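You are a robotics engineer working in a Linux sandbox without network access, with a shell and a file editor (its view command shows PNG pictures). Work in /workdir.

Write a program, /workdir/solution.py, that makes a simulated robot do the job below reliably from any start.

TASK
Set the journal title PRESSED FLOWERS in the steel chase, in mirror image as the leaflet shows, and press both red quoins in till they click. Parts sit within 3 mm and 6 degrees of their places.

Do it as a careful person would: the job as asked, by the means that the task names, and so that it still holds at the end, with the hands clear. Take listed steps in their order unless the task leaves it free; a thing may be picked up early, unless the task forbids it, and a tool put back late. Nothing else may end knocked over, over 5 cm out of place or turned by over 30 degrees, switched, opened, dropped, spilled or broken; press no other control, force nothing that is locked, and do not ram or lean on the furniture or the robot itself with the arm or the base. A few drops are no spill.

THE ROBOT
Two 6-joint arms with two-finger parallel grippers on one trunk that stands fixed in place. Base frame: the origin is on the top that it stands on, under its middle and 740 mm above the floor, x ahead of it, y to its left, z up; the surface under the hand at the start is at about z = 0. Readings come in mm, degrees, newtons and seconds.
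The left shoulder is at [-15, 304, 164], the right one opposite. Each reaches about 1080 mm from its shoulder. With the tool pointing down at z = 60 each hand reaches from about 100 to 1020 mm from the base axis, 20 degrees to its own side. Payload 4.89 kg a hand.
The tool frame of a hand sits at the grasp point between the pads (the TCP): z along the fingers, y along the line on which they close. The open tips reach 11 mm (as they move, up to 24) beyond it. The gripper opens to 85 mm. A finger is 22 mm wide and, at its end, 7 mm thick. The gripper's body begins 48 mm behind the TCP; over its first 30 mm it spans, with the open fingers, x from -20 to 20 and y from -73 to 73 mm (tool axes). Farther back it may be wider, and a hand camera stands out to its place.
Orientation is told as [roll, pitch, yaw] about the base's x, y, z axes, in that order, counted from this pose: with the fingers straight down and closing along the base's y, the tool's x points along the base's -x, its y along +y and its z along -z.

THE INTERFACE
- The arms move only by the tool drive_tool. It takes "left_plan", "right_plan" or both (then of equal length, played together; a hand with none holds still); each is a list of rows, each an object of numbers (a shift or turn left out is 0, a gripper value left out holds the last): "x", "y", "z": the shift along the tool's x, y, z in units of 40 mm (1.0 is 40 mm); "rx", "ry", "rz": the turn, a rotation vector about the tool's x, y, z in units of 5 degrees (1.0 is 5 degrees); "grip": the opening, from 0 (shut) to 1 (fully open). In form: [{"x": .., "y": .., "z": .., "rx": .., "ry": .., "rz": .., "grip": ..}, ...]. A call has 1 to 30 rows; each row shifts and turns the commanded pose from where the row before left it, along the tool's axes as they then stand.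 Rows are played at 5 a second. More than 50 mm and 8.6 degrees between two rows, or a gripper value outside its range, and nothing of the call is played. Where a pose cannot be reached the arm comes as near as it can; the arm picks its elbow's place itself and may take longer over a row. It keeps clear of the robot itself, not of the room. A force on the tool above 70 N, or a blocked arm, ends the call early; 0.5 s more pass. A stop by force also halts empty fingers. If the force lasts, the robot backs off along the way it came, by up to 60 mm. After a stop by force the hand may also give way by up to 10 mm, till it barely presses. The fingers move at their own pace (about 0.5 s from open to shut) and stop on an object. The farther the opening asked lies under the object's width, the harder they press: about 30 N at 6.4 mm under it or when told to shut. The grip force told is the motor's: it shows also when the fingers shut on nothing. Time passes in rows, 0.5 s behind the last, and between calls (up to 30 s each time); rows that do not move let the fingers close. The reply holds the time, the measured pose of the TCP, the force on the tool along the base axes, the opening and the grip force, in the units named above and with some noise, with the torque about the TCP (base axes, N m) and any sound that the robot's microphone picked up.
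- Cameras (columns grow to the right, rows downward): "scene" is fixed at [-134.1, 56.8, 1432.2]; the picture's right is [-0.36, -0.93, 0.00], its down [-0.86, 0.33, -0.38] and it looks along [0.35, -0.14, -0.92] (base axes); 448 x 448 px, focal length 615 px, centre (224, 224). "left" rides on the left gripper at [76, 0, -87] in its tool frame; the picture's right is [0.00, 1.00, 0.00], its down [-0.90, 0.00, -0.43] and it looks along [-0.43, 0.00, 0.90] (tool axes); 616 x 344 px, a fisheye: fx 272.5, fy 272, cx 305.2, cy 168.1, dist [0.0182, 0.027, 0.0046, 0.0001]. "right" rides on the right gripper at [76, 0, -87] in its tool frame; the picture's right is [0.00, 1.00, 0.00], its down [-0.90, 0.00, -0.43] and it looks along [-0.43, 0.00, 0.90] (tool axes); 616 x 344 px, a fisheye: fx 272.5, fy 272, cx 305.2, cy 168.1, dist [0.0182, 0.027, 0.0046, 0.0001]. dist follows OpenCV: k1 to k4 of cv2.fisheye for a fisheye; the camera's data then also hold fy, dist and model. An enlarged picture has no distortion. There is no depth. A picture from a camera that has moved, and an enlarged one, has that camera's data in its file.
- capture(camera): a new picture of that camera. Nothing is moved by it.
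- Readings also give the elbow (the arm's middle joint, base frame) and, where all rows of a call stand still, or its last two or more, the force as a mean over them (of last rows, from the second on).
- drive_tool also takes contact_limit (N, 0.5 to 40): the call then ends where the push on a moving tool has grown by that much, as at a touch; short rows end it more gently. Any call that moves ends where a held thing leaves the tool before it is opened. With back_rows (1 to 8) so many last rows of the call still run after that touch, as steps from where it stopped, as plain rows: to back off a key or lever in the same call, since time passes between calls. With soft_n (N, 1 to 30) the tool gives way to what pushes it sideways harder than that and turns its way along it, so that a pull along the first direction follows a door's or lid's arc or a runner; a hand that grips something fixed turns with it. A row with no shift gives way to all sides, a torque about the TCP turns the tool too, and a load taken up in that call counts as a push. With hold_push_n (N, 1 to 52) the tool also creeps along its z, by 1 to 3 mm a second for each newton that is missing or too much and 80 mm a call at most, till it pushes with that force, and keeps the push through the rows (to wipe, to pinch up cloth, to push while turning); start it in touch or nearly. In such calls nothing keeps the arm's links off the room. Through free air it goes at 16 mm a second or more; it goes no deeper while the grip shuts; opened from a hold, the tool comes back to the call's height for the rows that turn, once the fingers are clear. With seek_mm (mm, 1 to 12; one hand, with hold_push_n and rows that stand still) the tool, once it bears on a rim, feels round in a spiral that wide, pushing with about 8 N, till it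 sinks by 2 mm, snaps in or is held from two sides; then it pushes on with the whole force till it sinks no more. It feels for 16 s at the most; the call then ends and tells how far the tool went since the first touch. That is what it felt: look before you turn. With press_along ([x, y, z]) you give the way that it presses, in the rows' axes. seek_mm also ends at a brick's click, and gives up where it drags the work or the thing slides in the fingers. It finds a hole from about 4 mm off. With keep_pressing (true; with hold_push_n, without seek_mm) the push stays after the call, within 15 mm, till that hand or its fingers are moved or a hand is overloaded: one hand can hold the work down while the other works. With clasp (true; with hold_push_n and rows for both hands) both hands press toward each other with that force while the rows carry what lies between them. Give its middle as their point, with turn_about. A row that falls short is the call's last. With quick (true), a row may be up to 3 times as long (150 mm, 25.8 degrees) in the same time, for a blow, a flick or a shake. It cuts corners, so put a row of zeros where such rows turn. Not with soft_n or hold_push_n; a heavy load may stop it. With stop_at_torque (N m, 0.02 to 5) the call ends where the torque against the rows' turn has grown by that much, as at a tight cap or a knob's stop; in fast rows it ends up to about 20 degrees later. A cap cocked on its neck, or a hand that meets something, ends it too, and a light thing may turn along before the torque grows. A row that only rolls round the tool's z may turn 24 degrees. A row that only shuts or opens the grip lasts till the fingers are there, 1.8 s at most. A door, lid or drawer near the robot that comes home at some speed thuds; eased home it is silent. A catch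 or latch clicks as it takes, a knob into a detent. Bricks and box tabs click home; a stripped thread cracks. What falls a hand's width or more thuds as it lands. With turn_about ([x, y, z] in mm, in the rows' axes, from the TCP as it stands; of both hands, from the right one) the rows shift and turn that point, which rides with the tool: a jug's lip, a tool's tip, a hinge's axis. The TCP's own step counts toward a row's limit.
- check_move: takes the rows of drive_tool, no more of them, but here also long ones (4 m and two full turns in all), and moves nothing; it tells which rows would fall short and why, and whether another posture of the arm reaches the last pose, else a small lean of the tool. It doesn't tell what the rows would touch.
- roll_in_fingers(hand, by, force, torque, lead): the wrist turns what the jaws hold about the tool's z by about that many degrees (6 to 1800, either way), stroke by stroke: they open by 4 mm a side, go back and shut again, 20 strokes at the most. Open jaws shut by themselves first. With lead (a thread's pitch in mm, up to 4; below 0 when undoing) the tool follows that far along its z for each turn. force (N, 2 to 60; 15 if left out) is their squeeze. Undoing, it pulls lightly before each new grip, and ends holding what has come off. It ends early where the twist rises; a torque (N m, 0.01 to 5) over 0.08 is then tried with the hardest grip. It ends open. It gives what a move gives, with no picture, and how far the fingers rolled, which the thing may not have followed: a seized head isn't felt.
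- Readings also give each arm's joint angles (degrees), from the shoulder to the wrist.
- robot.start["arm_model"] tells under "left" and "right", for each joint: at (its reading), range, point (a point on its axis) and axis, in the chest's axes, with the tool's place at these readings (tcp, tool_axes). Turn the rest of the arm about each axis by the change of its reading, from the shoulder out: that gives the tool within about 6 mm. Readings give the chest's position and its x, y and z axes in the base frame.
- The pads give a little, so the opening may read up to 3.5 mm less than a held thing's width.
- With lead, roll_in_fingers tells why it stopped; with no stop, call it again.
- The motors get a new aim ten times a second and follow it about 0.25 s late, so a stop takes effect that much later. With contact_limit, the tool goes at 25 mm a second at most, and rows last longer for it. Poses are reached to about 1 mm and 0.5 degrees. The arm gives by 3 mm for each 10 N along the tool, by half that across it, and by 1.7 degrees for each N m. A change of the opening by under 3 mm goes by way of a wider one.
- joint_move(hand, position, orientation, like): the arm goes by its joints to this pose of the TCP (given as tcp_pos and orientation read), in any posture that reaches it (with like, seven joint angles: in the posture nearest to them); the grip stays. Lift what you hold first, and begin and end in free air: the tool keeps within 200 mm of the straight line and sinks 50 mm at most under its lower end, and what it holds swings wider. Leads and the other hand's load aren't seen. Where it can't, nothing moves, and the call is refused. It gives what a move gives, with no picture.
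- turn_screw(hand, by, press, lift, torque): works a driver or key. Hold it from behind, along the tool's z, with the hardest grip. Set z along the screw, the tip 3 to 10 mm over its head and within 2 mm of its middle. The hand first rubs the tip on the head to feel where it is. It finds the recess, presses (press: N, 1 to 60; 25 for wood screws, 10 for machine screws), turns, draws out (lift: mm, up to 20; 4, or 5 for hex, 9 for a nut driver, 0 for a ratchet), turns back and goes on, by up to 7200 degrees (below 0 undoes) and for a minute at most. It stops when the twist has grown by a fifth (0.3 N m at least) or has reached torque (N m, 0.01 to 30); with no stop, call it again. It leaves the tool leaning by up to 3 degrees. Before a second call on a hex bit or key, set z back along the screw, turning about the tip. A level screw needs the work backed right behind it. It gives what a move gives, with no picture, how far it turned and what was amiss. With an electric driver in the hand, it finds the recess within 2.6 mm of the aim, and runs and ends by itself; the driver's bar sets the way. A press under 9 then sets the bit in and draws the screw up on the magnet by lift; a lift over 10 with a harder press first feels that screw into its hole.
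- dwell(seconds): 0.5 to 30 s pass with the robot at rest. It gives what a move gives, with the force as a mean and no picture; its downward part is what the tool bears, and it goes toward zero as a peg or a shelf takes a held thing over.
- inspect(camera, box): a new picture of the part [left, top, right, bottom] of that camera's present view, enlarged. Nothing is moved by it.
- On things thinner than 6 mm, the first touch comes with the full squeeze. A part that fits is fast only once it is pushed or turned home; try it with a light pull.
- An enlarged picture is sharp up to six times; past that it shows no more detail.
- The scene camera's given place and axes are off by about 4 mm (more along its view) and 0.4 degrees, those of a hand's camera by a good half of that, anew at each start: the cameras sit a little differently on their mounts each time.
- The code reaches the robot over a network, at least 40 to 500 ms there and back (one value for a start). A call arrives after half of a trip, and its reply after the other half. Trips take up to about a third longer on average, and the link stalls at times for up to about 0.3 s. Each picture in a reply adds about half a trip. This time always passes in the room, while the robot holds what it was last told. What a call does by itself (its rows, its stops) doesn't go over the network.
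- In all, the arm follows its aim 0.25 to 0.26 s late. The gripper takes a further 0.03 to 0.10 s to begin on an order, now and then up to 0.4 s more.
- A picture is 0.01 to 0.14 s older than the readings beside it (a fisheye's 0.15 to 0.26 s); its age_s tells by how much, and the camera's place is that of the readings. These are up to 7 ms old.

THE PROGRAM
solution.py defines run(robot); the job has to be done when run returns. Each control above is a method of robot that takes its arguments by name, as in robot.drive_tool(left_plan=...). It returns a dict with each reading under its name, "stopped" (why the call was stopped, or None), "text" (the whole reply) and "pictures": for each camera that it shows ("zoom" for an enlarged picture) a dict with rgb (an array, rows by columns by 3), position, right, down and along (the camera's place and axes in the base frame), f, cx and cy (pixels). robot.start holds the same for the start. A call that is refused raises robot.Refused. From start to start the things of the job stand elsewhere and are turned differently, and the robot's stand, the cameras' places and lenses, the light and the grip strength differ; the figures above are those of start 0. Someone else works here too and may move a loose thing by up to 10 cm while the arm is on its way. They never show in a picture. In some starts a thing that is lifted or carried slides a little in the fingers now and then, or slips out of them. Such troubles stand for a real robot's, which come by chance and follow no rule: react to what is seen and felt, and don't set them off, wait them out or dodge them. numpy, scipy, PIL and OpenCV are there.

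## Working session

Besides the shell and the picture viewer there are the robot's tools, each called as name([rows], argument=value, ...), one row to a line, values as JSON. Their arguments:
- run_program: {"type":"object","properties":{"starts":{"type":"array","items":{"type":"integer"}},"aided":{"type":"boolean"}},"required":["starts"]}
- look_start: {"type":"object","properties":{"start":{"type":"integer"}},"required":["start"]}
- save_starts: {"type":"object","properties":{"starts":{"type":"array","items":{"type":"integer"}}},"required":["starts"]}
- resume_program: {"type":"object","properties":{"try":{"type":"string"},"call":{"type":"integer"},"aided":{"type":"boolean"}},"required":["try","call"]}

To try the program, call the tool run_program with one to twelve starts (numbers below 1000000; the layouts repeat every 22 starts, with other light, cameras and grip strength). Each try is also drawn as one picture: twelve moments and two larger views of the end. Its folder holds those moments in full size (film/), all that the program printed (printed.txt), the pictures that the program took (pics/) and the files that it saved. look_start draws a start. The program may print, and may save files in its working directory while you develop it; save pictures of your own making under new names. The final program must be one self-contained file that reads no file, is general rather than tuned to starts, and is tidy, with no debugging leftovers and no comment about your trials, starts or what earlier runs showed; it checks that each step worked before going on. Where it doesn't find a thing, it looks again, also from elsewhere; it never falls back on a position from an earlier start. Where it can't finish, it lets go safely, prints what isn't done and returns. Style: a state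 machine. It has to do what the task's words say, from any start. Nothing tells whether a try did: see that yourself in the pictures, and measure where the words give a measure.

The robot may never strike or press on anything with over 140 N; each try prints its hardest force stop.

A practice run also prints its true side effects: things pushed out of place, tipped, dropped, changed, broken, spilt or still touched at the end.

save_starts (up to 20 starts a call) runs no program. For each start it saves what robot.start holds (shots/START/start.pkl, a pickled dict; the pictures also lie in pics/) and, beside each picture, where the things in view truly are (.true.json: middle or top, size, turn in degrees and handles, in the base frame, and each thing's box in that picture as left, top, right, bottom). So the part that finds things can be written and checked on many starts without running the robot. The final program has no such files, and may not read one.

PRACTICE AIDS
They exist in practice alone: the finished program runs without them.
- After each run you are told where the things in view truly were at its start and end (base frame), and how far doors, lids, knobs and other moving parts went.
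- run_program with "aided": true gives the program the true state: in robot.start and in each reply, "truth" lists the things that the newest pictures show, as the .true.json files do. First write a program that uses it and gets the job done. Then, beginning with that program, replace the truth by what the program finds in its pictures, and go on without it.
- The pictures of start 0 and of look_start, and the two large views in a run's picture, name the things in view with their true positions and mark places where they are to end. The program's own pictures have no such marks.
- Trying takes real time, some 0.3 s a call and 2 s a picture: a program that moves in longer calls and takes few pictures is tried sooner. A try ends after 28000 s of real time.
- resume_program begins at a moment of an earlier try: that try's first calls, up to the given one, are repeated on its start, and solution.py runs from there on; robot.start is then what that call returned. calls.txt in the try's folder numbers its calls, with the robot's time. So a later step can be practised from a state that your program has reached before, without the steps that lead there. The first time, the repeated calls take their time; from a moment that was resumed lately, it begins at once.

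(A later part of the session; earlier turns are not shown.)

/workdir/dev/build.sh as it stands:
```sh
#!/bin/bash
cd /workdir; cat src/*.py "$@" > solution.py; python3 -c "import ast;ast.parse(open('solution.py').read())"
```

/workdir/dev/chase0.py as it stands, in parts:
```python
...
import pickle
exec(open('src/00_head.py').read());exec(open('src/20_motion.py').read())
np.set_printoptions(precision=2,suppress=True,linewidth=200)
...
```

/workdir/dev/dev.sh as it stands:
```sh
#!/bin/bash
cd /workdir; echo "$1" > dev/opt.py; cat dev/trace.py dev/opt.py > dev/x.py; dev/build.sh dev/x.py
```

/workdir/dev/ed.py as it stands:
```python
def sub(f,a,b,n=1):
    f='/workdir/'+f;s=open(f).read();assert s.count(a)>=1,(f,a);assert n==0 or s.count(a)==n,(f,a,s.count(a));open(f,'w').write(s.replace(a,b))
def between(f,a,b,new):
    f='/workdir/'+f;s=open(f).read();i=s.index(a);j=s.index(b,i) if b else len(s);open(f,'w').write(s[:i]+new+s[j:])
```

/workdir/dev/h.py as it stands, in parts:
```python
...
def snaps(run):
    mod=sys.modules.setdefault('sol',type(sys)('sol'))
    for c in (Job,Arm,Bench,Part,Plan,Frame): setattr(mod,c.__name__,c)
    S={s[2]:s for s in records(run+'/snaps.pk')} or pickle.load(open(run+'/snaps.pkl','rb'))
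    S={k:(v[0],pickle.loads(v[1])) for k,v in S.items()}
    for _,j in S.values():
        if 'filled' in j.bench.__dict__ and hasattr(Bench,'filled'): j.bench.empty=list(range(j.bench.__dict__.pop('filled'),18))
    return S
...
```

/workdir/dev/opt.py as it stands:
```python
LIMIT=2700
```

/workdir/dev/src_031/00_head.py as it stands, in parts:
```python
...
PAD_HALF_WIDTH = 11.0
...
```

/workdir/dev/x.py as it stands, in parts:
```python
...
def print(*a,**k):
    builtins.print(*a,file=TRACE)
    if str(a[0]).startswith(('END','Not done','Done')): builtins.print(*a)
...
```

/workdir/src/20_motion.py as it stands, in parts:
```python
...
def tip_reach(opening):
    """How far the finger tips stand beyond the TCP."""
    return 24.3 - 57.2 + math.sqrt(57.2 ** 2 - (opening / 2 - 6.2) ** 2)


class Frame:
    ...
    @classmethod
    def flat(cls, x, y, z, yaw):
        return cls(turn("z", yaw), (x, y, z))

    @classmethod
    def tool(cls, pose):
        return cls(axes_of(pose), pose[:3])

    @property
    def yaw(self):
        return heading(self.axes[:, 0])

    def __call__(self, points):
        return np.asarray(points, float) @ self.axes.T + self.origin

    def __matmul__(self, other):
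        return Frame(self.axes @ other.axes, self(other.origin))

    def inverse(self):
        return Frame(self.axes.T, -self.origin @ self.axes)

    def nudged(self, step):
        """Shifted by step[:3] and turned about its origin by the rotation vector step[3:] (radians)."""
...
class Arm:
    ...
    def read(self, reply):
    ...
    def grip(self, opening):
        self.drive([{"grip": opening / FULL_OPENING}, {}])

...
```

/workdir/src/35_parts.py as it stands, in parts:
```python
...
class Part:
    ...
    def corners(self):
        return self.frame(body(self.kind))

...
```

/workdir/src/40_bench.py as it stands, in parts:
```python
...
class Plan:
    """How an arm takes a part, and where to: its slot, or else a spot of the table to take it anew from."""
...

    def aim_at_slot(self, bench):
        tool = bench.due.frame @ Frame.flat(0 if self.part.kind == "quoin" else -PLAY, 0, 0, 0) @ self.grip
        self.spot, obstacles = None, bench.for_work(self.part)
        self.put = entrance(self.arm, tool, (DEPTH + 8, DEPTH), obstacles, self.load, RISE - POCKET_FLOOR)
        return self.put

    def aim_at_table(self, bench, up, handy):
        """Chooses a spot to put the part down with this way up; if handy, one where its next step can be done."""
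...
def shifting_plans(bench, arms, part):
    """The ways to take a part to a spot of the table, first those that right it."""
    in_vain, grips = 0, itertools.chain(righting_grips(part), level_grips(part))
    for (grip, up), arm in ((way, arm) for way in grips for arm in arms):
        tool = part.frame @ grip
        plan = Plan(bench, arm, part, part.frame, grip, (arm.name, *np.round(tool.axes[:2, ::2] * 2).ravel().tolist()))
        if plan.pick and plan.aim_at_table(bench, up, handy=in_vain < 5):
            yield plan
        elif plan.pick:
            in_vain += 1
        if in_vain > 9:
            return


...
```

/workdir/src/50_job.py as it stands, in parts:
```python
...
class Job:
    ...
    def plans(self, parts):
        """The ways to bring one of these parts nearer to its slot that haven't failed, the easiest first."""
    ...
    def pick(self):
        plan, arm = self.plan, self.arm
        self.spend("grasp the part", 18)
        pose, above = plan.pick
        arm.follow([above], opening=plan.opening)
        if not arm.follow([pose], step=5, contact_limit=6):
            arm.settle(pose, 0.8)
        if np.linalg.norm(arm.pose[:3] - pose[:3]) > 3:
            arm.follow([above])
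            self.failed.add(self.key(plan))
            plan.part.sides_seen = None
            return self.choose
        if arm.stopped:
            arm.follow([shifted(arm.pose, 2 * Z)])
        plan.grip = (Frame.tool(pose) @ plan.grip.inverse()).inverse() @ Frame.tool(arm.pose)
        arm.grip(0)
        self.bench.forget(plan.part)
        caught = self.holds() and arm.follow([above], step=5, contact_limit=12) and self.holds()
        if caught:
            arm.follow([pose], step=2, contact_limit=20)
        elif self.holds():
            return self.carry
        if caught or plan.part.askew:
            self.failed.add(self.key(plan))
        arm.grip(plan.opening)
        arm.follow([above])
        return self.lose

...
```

```bash
cd /workdir && cat > dev/e.py <<'EOF'
exec(open('/workdir/dev/ed.py').read())
M,V,P,B,J=('src/'+n+'.py' for n in('20_motion','30_vision','35_parts','40_bench','50_job'))
sub(B,'''    def aim_at_slot(self, bench):''','''    @property
    def allowance(self):
        """How far short the hand may stop, as on a tray's rim, with enough of the part still between the pads."""
        tips = (self.part.frame @ self.grip)([(x, 0, tip_reach(self.width)) for x in (-PAD_HALF_WIDTH, PAD_HALF_WIDTH)])
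        return max(3, self.part.corners[:, 2].max() - tips[:, 2].min() - 7)

    def aim_at_slot(self, bench):''')
between(B,'''        tool = part.frame @ grip
        plan = Plan(bench, arm, part, part.frame, grip, (arm.name''','''        elif plan.pick:''','''        tool = part.frame @ grip
        name = arm.name, round(grip.origin @ part.up), *np.round(tool.axes[:2, ::2] * 2).ravel().tolist()
        plan = Plan(bench, arm, part, part.frame, grip, name)
        if plan.pick and plan.aim_at_table(bench, up, handy=in_vain < 5):
            yield plan
''')
sub(J,"if np.linalg.norm(arm.pose[:3] - pose[:3]) > 3:","if np.linalg.norm(arm.pose[:3] - pose[:3]) > plan.allowance:")
EOF
python3 dev/e.py; cat > dev/t.py <<'EOF'
exec(open('dev/h.py').read())
S=snaps('runs/032_start128');job=S[549][1];b=job.bench
q=[p for p in b.loose if p.kind=='quoin'];t=time.time()
for p in itertools.islice(job.plans(q),24): print(p.name,np.round(p.pick[0]),p.opening,round(p.allowance,1),round(time.time()-t,1))
EOF
python3 dev/t.py
```

```text
('right', 22, -2.0, -1.0, -1.0, -0.0) [ 221. -359.   33.    0.   24.   25.] 25.8 8.0 0.7
('right', 22, 2.0, -1.0, 1.0, -0.0) [ 221. -359.   33.    0.  -24. -155.] 25.8 8.0 1.1
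('right', 20, -2.0, -1.0, -1.0, -0.0) [ 224. -358.   31.   -0.   34.   25.] 25.8 9.7 1.7
('right', 20, 2.0, -1.0, 1.0, -0.0) [ 224. -358.   31.    0.  -34. -155.] 25.8 9.7 2.1
('right', 22, -2.0, -1.0, -1.0, -0.0) [ 226. -357.   33.    0.   24.   25.] 25.8 8.0 2.7
('right', 22, -2.0, -1.0, -1.0, -0.0) [ 216. -362.   33.    0.   24.   25.] 25.8 8.0 3.1
('right', 22, 2.0, -1.0, 1.0, -0.0) [ 216. -362.   33.    0.  -24. -155.] 25.8 8.0 3.4
('right', 22, 2.0, -1.0, 1.0, -0.0) [ 226. -357.   33.    0.  -24. -155.] 25.8 8.0 3.8
('right', 28, 2.0, -0.0, 1.0, -0.0) [ 222. -359.   39.    0.  -12. -155.] 25.8 3 4.1
('right', 27, -2.0, -1.0, -1.0, -0.0) [ 221. -359.   37.    0.   24.   25.] 25.8 3.5 4.5
('right', 27, 2.0, -1.0, 1.0, -0.0) [ 221. -359.   37.    0.  -24. -155.] 25.8 3.5 4.8
('right', 18, -1.0, -1.0, -1.0, -1.0) [ 227. -356.   28.   -0.   44.   25.] 25.8 11.0 5.5
('right', 18, 1.0, -1.0, 1.0, -1.0) [ 227. -356.   28.    0.  -44. -155.] 25.8 11.0 6.0
('right', 20, -2.0, -1.0, -1.0, -0.0) [ 230. -355.   31.   -0.   34.   25.] 25.8 9.7 6.6
('right', 20, -2.0, -1.0, -1.0, -0.0) [ 219. -360.   31.   -0.   34.   25.] 25.8 9.7 7.1
('right', 20, 2.0, -1.0, 1.0, -0.0) [ 219. -360.   31.    0.  -34. -155.] 25.8 9.7 7.5
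('right', 20, 2.0, -1.0, 1.0, -0.0) [ 230. -355.   31.    0.  -34. -155.] 25.8 9.7 7.9
('right', 25, -2.0, -1.0, -1.0, -0.0) [ 224. -358.   35.   -0.   34.   25.] 25.8 5.2 8.5
('right', 25, 2.0, -1.0, 1.0, -0.0) [ 224. -358.   35.    0.  -34. -155.] 25.8 5.2 8.9
('right', 32, 2.0, -0.0, 1.0, -0.0) [ 222. -359.   42.    0.  -12. -155.] 25.8 3 9.2
('right', 30, -2.0, -1.0, -1.0, -0.0) [ 221. -359.   41.    0.   24.   25.] 25.8 3 9.6
('right', 30, 2.0, -1.0, 1.0, -0.0) [ 221. -359.   41.    0.  -24. -155.] 25.8 3 10.0
('right', 27, -2.0, -1.0, -1.0, -0.0) [ 226. -357.   37.    0.   24.   25.] 25.8 3.5 10.5
('right', 27, -2.0, -1.0, -1.0, -0.0) [ 216. -362.   37.    0.   24.   25.] 25.8 3.5 10.9
```

```bash
cd /workdir && dev/dev.sh "LIMIT=900
UNTIL=18
def HOOK(job):
    job.bench.empty=[16,17]"
```

```text
(no output)
```

run_program(starts=[128,731012,150,172,194,216])

```text
start 128: the program ran to its end; ended at 173 s after 144 calls; force stops 0; side effects: none; picture: runs/033_start128/film.png
truly, at the start (base frame, mm): steel chase middle [289.0, -8.0, 7.0], turned -91.0 degrees; letter p block middle [152.0, 133.0, 12.0], turned 112.0 degrees; letter r block middle [449.0, -47.0, 12.0], turned 174.0 degrees; letter e block middle [440.0, 176.0, 12.0], turned -40.0 degrees; letter s block middle [182.0, 12.0, 12.0], turned -27.0 degrees; letter s block middle [367.0, -237.0, 18.0], turned -90.0 degrees; letter e block middle [386.0, 68.0, 12.0], turned -42.0 degrees; letter d block middle [345.0, 181.0, 18.0], turned 79.0 degrees; wide spacer block middle [221.0, -430.0, 10.0], turned -99.0 degrees; letter f block middle [438.0, 61.0, 12.0], turned -165.0 degrees; letter l block middle [284.0, 242.0, 18.0], turned -14.0 degrees; letter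 o block middle [351.0, 121.0, 12.0], turned 16.0 degrees; letter w block middle [381.0, -111.0, 12.0], turned 142.0 degrees; letter e block middle [210.0, 281.0, 18.0], turned -52.0 degrees; letter r block middle [68.0, 171.0, 12.0], turned -138.0 degrees; letter s block middle [136.0, -172.0, 12.0], turned 100.0 degrees
truly, at the end (base frame, mm): steel chase middle [288.0, -8.0, 7.0], turned -91.0 degrees; letter p block middle [152.0, 133.0, 12.0], turned 112.0 degrees; letter r block middle [449.0, -47.0, 12.0], turned 174.0 degrees; letter e block middle [440.0, 176.0, 12.0], turned -40.0 degrees; letter s block middle [182.0, 12.0, 12.0], turned -27.0 degrees; letter s block middle [367.0, -237.0, 18.0], turned -90.0 degrees; letter e block middle [386.0, 68.0, 12.0], turned -42.0 degrees; letter d block middle [345.0, 181.0, 18.0], turned 79.0 degrees; wide spacer block middle [221.0, -430.0, 10.0], turned -99.0 degrees; letter f block middle [438.0, 61.0, 12.0], turned -165.0 degrees; letter l block middle [284.0, 242.0, 18.0], turned -14.0 degrees; letter o block middle [351.0, 121.0, 12.0], turned 16.0 degrees; letter w block middle [381.0, -111.0, 12.0], turned 142.0 degrees; letter e block middle [210.0, 281.0, 18.0], turned -52.0 degrees; letter r block middle [68.0, 171.0, 12.0], turned -138.0 degrees; letter s block middle [136.0, -172.0, 12.0], turned 100.0 degrees
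END filled 18 real 217s

start 731012: the program ran to its end; ended at 174 s after 136 calls; force stops 0; side effects: none; picture: runs/033_start731012/film.png
truly, at the start (base frame, mm): steel chase middle [289.0, -8.0, 7.0], turned -91.0 degrees; letter p block middle [152.0, 133.0, 12.0], turned 112.0 degrees; letter r block middle [449.0, -47.0, 12.0], turned 174.0 degrees; letter e block middle [440.0, 176.0, 12.0], turned -40.0 degrees; letter s block middle [182.0, 12.0, 12.0], turned -27.0 degrees; letter s block middle [367.0, -237.0, 18.0], turned -90.0 degrees; letter e block middle [386.0, 68.0, 12.0], turned -42.0 degrees; letter d block middle [345.0, 181.0, 18.0], turned 79.0 degrees; wide spacer block middle [221.0, -430.0, 10.0], turned -99.0 degrees; letter f block middle [438.0, 61.0, 12.0], turned -165.0 degrees; letter l block middle [284.0, 242.0, 18.0], turned -14.0 degrees; letter o block middle [351.0, 121.0, 12.0], turned 16.0 degrees; letter w block middle [381.0, -111.0, 12.0], turned 142.0 degrees; letter e block middle [210.0, 281.0, 18.0], turned -52.0 degrees; letter r block middle [68.0, 171.0, 12.0], turned -138.0 degrees; letter s block middle [136.0, -172.0, 12.0], turned 100.0 degrees
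truly, at the end (base frame, mm): steel chase middle [289.0, -8.0, 7.0], turned -91.0 degrees; letter p block middle [152.0, 133.0, 12.0], turned 112.0 degrees; letter r block middle [449.0, -47.0, 12.0], turned 174.0 degrees; letter e block middle [440.0, 176.0, 12.0], turned -40.0 degrees; letter s block middle [182.0, 12.0, 12.0], turned -27.0 degrees; letter s block middle [367.0, -237.0, 18.0], turned -90.0 degrees; letter e block middle [386.0, 68.0, 12.0], turned -42.0 degrees; letter d block middle [345.0, 181.0, 18.0], turned 79.0 degrees; letter f block middle [438.0, 61.0, 12.0], turned -165.0 degrees; letter l block middle [284.0, 242.0, 18.0], turned -14.0 degrees; letter o block middle [351.0, 121.0, 12.0], turned 16.0 degrees; letter w block middle [381.0, -111.0, 12.0], turned 142.0 degrees; letter e block middle [210.0, 281.0, 18.0], turned -52.0 degrees; letter r block middle [68.0, 171.0, 12.0], turned -138.0 degrees; letter s block middle [136.0, -172.0, 12.0], turned 100.0 degrees; narrow spacer block middle [81.0, -133.0, 10.0], turned -149.0 degrees
END filled 18 real 205s

start 150: the program ran to its end; ended at 230 s after 166 calls; force stops 0; side effects: none; picture: runs/033_start150/film.png
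truly, at the start (base frame, mm): steel chase middle [289.0, -8.0, 7.0], turned -91.0 degrees; letter p block middle [152.0, 133.0, 12.0], turned 112.0 degrees; letter r block middle [449.0, -47.0, 12.0], turned 174.0 degrees; letter e block middle [440.0, 176.0, 12.0], turned -40.0 degrees; letter s block middle [182.0, 12.0, 12.0], turned -27.0 degrees; letter s block middle [367.0, -237.0, 18.0], turned -90.0 degrees; letter e block middle [386.0, 68.0, 12.0], turned -42.0 degrees; letter d block middle [345.0, 181.0, 18.0], turned 79.0 degrees; wide spacer block middle [221.0, -430.0, 10.0], turned -99.0 degrees; letter f block middle [438.0, 61.0, 12.0], turned -165.0 degrees; letter l block middle [284.0, 242.0, 18.0], turned -14.0 degrees; letter o block middle [351.0, 121.0, 12.0], turned 16.0 degrees; letter w block middle [381.0, -111.0, 12.0], turned 142.0 degrees; letter e block middle [210.0, 281.0, 18.0], turned -52.0 degrees; letter r block middle [68.0, 171.0, 12.0], turned -138.0 degrees; letter s block middle [136.0, -172.0, 12.0], turned 100.0 degrees
truly, at the end (base frame, mm): steel chase middle [288.0, -8.0, 7.0], turned -90.0 degrees; letter p block middle [152.0, 133.0, 12.0], turned 112.0 degrees; letter r block middle [449.0, -47.0, 12.0], turned 174.0 degrees; letter e block middle [440.0, 176.0, 12.0], turned -40.0 degrees; letter s block middle [182.0, 12.0, 12.0], turned -27.0 degrees; letter s block middle [367.0, -237.0, 18.0], turned -90.0 degrees; letter e block middle [386.0, 68.0, 12.0], turned -42.0 degrees; letter d block middle [345.0, 181.0, 18.0], turned 79.0 degrees; wide spacer block middle [221.0, -430.0, 10.0], turned -99.0 degrees; letter f block middle [438.0, 61.0, 12.0], turned -165.0 degrees; letter l block middle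 [284.0, 242.0, 18.0], turned -14.0 degrees; letter o block middle [351.0, 121.0, 12.0], turned 16.0 degrees; letter w block middle [381.0, -111.0, 12.0], turned 142.0 degrees; letter e block middle [210.0, 281.0, 18.0], turned -52.0 degrees; letter r block middle [68.0, 171.0, 12.0], turned -138.0 degrees; letter s block middle [136.0, -172.0, 12.0], turned 100.0 degrees
END filled 18 real 269s

start 172: the program ran to its end; ended at 173 s after 143 calls; force stops 0; side effects: none; picture: runs/033_start172/film.png
truly, at the start (base frame, mm): steel chase middle [289.0, -8.0, 7.0], turned -91.0 degrees; letter p block middle [152.0, 133.0, 12.0], turned 112.0 degrees; letter r block middle [449.0, -47.0, 12.0], turned 174.0 degrees; letter e block middle [440.0, 176.0, 12.0], turned -40.0 degrees; letter s block middle [182.0, 12.0, 12.0], turned -27.0 degrees; letter s block middle [367.0, -237.0, 18.0], turned -90.0 degrees; letter e block middle [386.0, 68.0, 12.0], turned -42.0 degrees; letter d block middle [345.0, 181.0, 18.0], turned 79.0 degrees; wide spacer block middle [221.0, -430.0, 10.0], turned -99.0 degrees; letter f block middle [438.0, 61.0, 12.0], turned -165.0 degrees; letter l block middle [284.0, 242.0, 18.0], turned -14.0 degrees; letter o block middle [351.0, 121.0, 12.0], turned 16.0 degrees; letter w block middle [381.0, -111.0, 12.0], turned 142.0 degrees; letter e block middle [210.0, 281.0, 18.0], turned -52.0 degrees; letter s block middle [136.0, -172.0, 12.0], turned 100.0 degrees; narrow spacer block middle [81.0, -133.0, 10.0], turned -149.0 degrees
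truly, at the end (base frame, mm): steel chase middle [288.0, -8.0, 7.0], turned -91.0 degrees; letter p block middle [152.0, 133.0, 12.0], turned 112.0 degrees; letter r block middle [449.0, -47.0, 12.0], turned 174.0 degrees; letter e block middle [440.0, 176.0, 12.0], turned -40.0 degrees; letter s block middle [182.0, 12.0, 12.0], turned -27.0 degrees; letter s block middle [367.0, -237.0, 18.0], turned -90.0 degrees; letter e block middle [386.0, 68.0, 12.0], turned -42.0 degrees; letter d block middle [345.0, 181.0, 18.0], turned 79.0 degrees; wide spacer block middle [221.0, -430.0, 10.0], turned -99.0 degrees; letter f block middle [438.0, 61.0, 12.0], turned -165.0 degrees; letter l block middle [284.0, 242.0, 18.0], turned -14.0 degrees; letter o block middle [351.0, 121.0, 12.0], turned 16.0 degrees; letter w block middle [381.0, -111.0, 12.0], turned 142.0 degrees; letter e block middle [210.0, 281.0, 18.0], turned -52.0 degrees; letter r block middle [68.0, 171.0, 12.0], turned -138.0 degrees; letter s block middle [136.0, -172.0, 12.0], turned 100.0 degrees
END filled 18 real 216s

start 194: the program ran to its end; ended at 167 s after 141 calls; force stops 0; side effects: none; picture: runs/033_start194/film.png
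truly, at the start (base frame, mm): steel chase middle [289.0, -8.0, 7.0], turned -91.0 degrees; letter p block middle [152.0, 133.0, 12.0], turned 112.0 degrees; letter r block middle [449.0, -47.0, 12.0], turned 174.0 degrees; letter e block middle [440.0, 176.0, 12.0], turned -40.0 degrees; letter s block middle [182.0, 12.0, 12.0], turned -27.0 degrees; letter s block middle [367.0, -237.0, 18.0], turned -90.0 degrees; letter e block middle [386.0, 68.0, 12.0], turned -42.0 degrees; letter d block middle [345.0, 181.0, 18.0], turned 79.0 degrees; wide spacer block middle [221.0, -430.0, 10.0], turned -99.0 degrees; letter f block middle [438.0, 61.0, 12.0], turned -165.0 degrees; letter l block middle [284.0, 242.0, 18.0], turned -14.0 degrees; letter o block middle [351.0, 121.0, 12.0], turned 16.0 degrees; letter w block middle [381.0, -111.0, 12.0], turned 142.0 degrees; letter e block middle [210.0, 281.0, 18.0], turned -52.0 degrees; letter r block middle [68.0, 171.0, 12.0], turned -138.0 degrees; letter s block middle [136.0, -172.0, 12.0], turned 100.0 degrees
truly, at the end (base frame, mm): steel chase middle [288.0, -9.0, 7.0], turned -91.0 degrees; letter p block middle [152.0, 133.0, 12.0], turned 112.0 degrees; letter r block middle [449.0, -47.0, 12.0], turned 174.0 degrees; letter e block middle [440.0, 176.0, 12.0], turned -40.0 degrees; letter s block middle [182.0, 12.0, 12.0], turned -27.0 degrees; letter s block middle [367.0, -237.0, 18.0], turned -90.0 degrees; letter e block middle [386.0, 68.0, 12.0], turned -42.0 degrees; letter d block middle [345.0, 181.0, 18.0], turned 79.0 degrees; letter f block middle [438.0, 61.0, 12.0], turned -165.0 degrees; letter l block middle [284.0, 242.0, 18.0], turned -14.0 degrees; letter o block middle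 [351.0, 121.0, 12.0], turned 16.0 degrees; letter w block middle [381.0, -111.0, 12.0], turned 142.0 degrees; letter e block middle [210.0, 281.0, 18.0], turned -52.0 degrees; letter r block middle [68.0, 171.0, 12.0], turned -138.0 degrees; letter s block middle [136.0, -172.0, 12.0], turned 100.0 degrees; narrow spacer block middle [81.0, -133.0, 10.0], turned -149.0 degrees
END filled 18 real 202s

start 216: the program ran to its end; ended at 216 s after 149 calls; force stops 0; side effects: none; picture: runs/033_start216/film.png
truly, at the start (base frame, mm): steel chase middle [289.0, -8.0, 7.0], turned -91.0 degrees; letter r block middle [449.0, -47.0, 12.0], turned 174.0 degrees; letter e block middle [440.0, 176.0, 12.0], turned -40.0 degrees; letter s block middle [367.0, -237.0, 18.0], turned -90.0 degrees; letter e block middle [386.0, 68.0, 12.0], turned -42.0 degrees; letter d block middle [345.0, 181.0, 18.0], turned 79.0 degrees; wide spacer block middle [221.0, -430.0, 10.0], turned -99.0 degrees; letter f block middle [438.0, 61.0, 12.0], turned -166.0 degrees; letter l block middle [284.0, 242.0, 18.0], turned -14.0 degrees; letter o block middle [351.0, 121.0, 12.0], turned 15.0 degrees; letter w block middle [381.0, -111.0, 12.0], turned 142.0 degrees; letter e block middle [210.0, 281.0, 18.0], turned -52.0 degrees; letter r block middle [68.0, 171.0, 12.0], turned -138.0 degrees; letter s block middle [135.0, -172.0, 12.0], turned 100.0 degrees; red quoin middle [213.0, -362.0, 11.0], turned 115.0 degrees; red quoin middle [384.0, -406.0, 11.0], turned -166.0 degrees
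truly, at the end (base frame, mm): steel chase middle [288.0, -8.0, 7.0], turned -91.0 degrees; letter p block middle [152.0, 133.0, 12.0], turned 112.0 degrees; letter r block middle [449.0, -47.0, 12.0], turned 174.0 degrees; letter e block middle [440.0, 176.0, 12.0], turned -40.0 degrees; letter s block middle [182.0, 12.0, 12.0], turned -27.0 degrees; letter s block middle [367.0, -237.0, 18.0], turned -90.0 degrees; letter e block middle [386.0, 68.0, 12.0], turned -42.0 degrees; letter d block middle [345.0, 181.0, 18.0], turned 79.0 degrees; letter f block middle [438.0, 61.0, 12.0], turned -166.0 degrees; letter l block middle [284.0, 242.0, 18.0], turned -14.0 degrees; letter o block middle [351.0, 121.0, 12.0], turned 15.0 degrees; letter w block middle [381.0, -111.0, 12.0], turned 142.0 degrees; letter e block middle [210.0, 281.0, 18.0], turned -52.0 degrees; letter r block middle [68.0, 171.0, 12.0], turned -138.0 degrees; letter s block middle [135.0, -172.0, 12.0], turned 100.0 degrees; red quoin middle [264.0, 61.0, 15.0], turned 90.0 degrees
END filled 18 real 236s
```

```bash
cd /workdir && for r in runs/033_*; do echo "== $r"; grep -A400 -m1 "^\[17\]" $r/trace.txt | grep "touch\|held\|heard\|put_down\|lose" | sed 's/stopped in row [0-9]* (.* hand): //; s/ \+/ /g' | cut -c1-110; done
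```

```text
== runs/033_start128
 #100 touch pos [222.5, -359.5, 37.0] F [-0.1, -1.1, 1.4] op 25.4 
 held s0.68 d[ 0.31 -1.48 -2.27] rot[0.03 0.7 0.56]
 #109 touch pos [239.3, -263.3, 45.5] F [0.4, 0.1, 0.6] op 14.1 
[17] #106 142s put_down | 
 held s0.89 d[-0.56 0.16 0.11] rot[ 0. -0. 0.11]
 #138 touch pos [265.0, 67.1, 40.3] F [1.0, -0.2, 1.0] op 23.8 
 #139 touch pos [264.9, 67.1, 40.2] F [0.8, -0.3, -0.1] op 23.8 ['heard: snap'] ['heard'] 
== runs/033_start150
 #121 touch pos [223.4, -358.2, 37.2] F [0.4, 0.5, 2.1] op 26.0 
 held s0.71 d[-0.19 -0.63 -1.21] rot[-0. -0. -1.15]
 #130 touch pos [242.2, -258.4, 44.8] F [0.4, -0.5, 0.6] op 13.6 
[17] #127 194s put_down | 
 held s0.85 d[-0.68 -0.14 -0.02] rot[ 0. -0. 0.29]
 #160 touch pos [263.8, 67.3, 42.1] F [0.2, -1.0, 1.1] op 24.1 
 #161 touch pos [263.3, 67.3, 41.0] F [0.2, -0.6, 0.8] op 24.1 ['heard: snap'] ['heard'] 
== runs/033_start172
 #99 touch pos [223.8, -359.2, 37.2] F [0.3, 0.1, 0.5] op 26.1 
 held s0.79 d[ 1.75 -1.03 -1.28] rot[ 0. -0. 0.07]
 #108 touch pos [238.6, -265.7, 45.3] F [-0.3, -0.6, -0.1] op 14.0 
[17] #105 145s put_down | 
 held s0.95 d[-0.59 0.25 -0.32] rot[ 0. -0. -0.03]
 #138 touch pos [264.4, 69.1, 40.6] F [0.8, -0.2, -3.1] op 23.9 ['heard: snap'] ['heard'] 
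== runs/033_start194
 #99 touch pos [221.5, -358.0, 37.1] F [0.9, 0.3, 1.1] op 25.9 
 held s0.77 d[ 0.83 -0.61 -2.2 ] rot[ 0. -0. 0.51]
 #108 touch pos [239.0, -264.8, 44.6] F [-0.2, 0.8, 0.5] op 13.9 
[17] #105 140s put_down | 
 held s0.84 d[ 0.85 0.78 -2.19] rot[-0. -0. -0.04]
 #136 touch pos [264.6, 66.9, 41.1] F [-1.5, 0.0, -0.4] op 24.0 ['heard: snap'] ['heard'] 
== runs/033_start216
 #101 touch pos [221.7, -358.9, 37.1] F [0.6, 0.0, 1.4] op 26.1 ['head pan, tilt: [-4.8, 67.4]'] ['head pan, t
 held s0.82 d[ 1.2 0.23 -2.14] rot[-0. -0. -0.38]
 #110 touch pos [239.6, -260.3, 44.8] F [0.3, 0.1, 0.0] op 13.3 ['head pan, tilt: [-4.8, 67.4]'] ['head pan, t
[17] #107 175s put_down | 
 held s0.85 d[-0.32 1.18 0.16] rot[ 0. 0. -0.2]
 #143 touch pos [264.1, 66.4, 42.0] F [0.1, -2.2, 0.2] op 24.1 ['head pan, tilt: [-4.8, 67.4]'] ['head pan, ti
 #144 touch pos [263.8, 66.4, 40.7] F [-0.2, 0.0, -1.2] op 24.1 ['head pan, tilt: [-4.8, 67.4]', 'heard: snap'
== runs/033_start731012
 #94 touch pos [221.2, -358.7, 37.1] F [-0.3, 0.6, 2.2] op 26.2 
 held s0.81 d[ 0.6 -0.05 -1.88] rot[-0. 0. 0.16]
 #103 touch pos [238.2, -265.4, 44.7] F [0.0, 0.0, -0.1] op 13.4 
[17] #100 145s put_down | 
 held s0.86 d[ 0.6 0.27 -0.82] rot[ 0. 0. -0.16]
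 #131 touch pos [264.8, 67.2, 40.6] F [-0.8, 1.0, -0.3] op 24.2 ['heard: snap'] ['heard'] 
```

```bash
cd /workdir && rm -rf dev/src_034 && cp -r src dev/src_034 && dev/dev.sh "$(cat dev/drop.py)"
```

```text
(no output)
```

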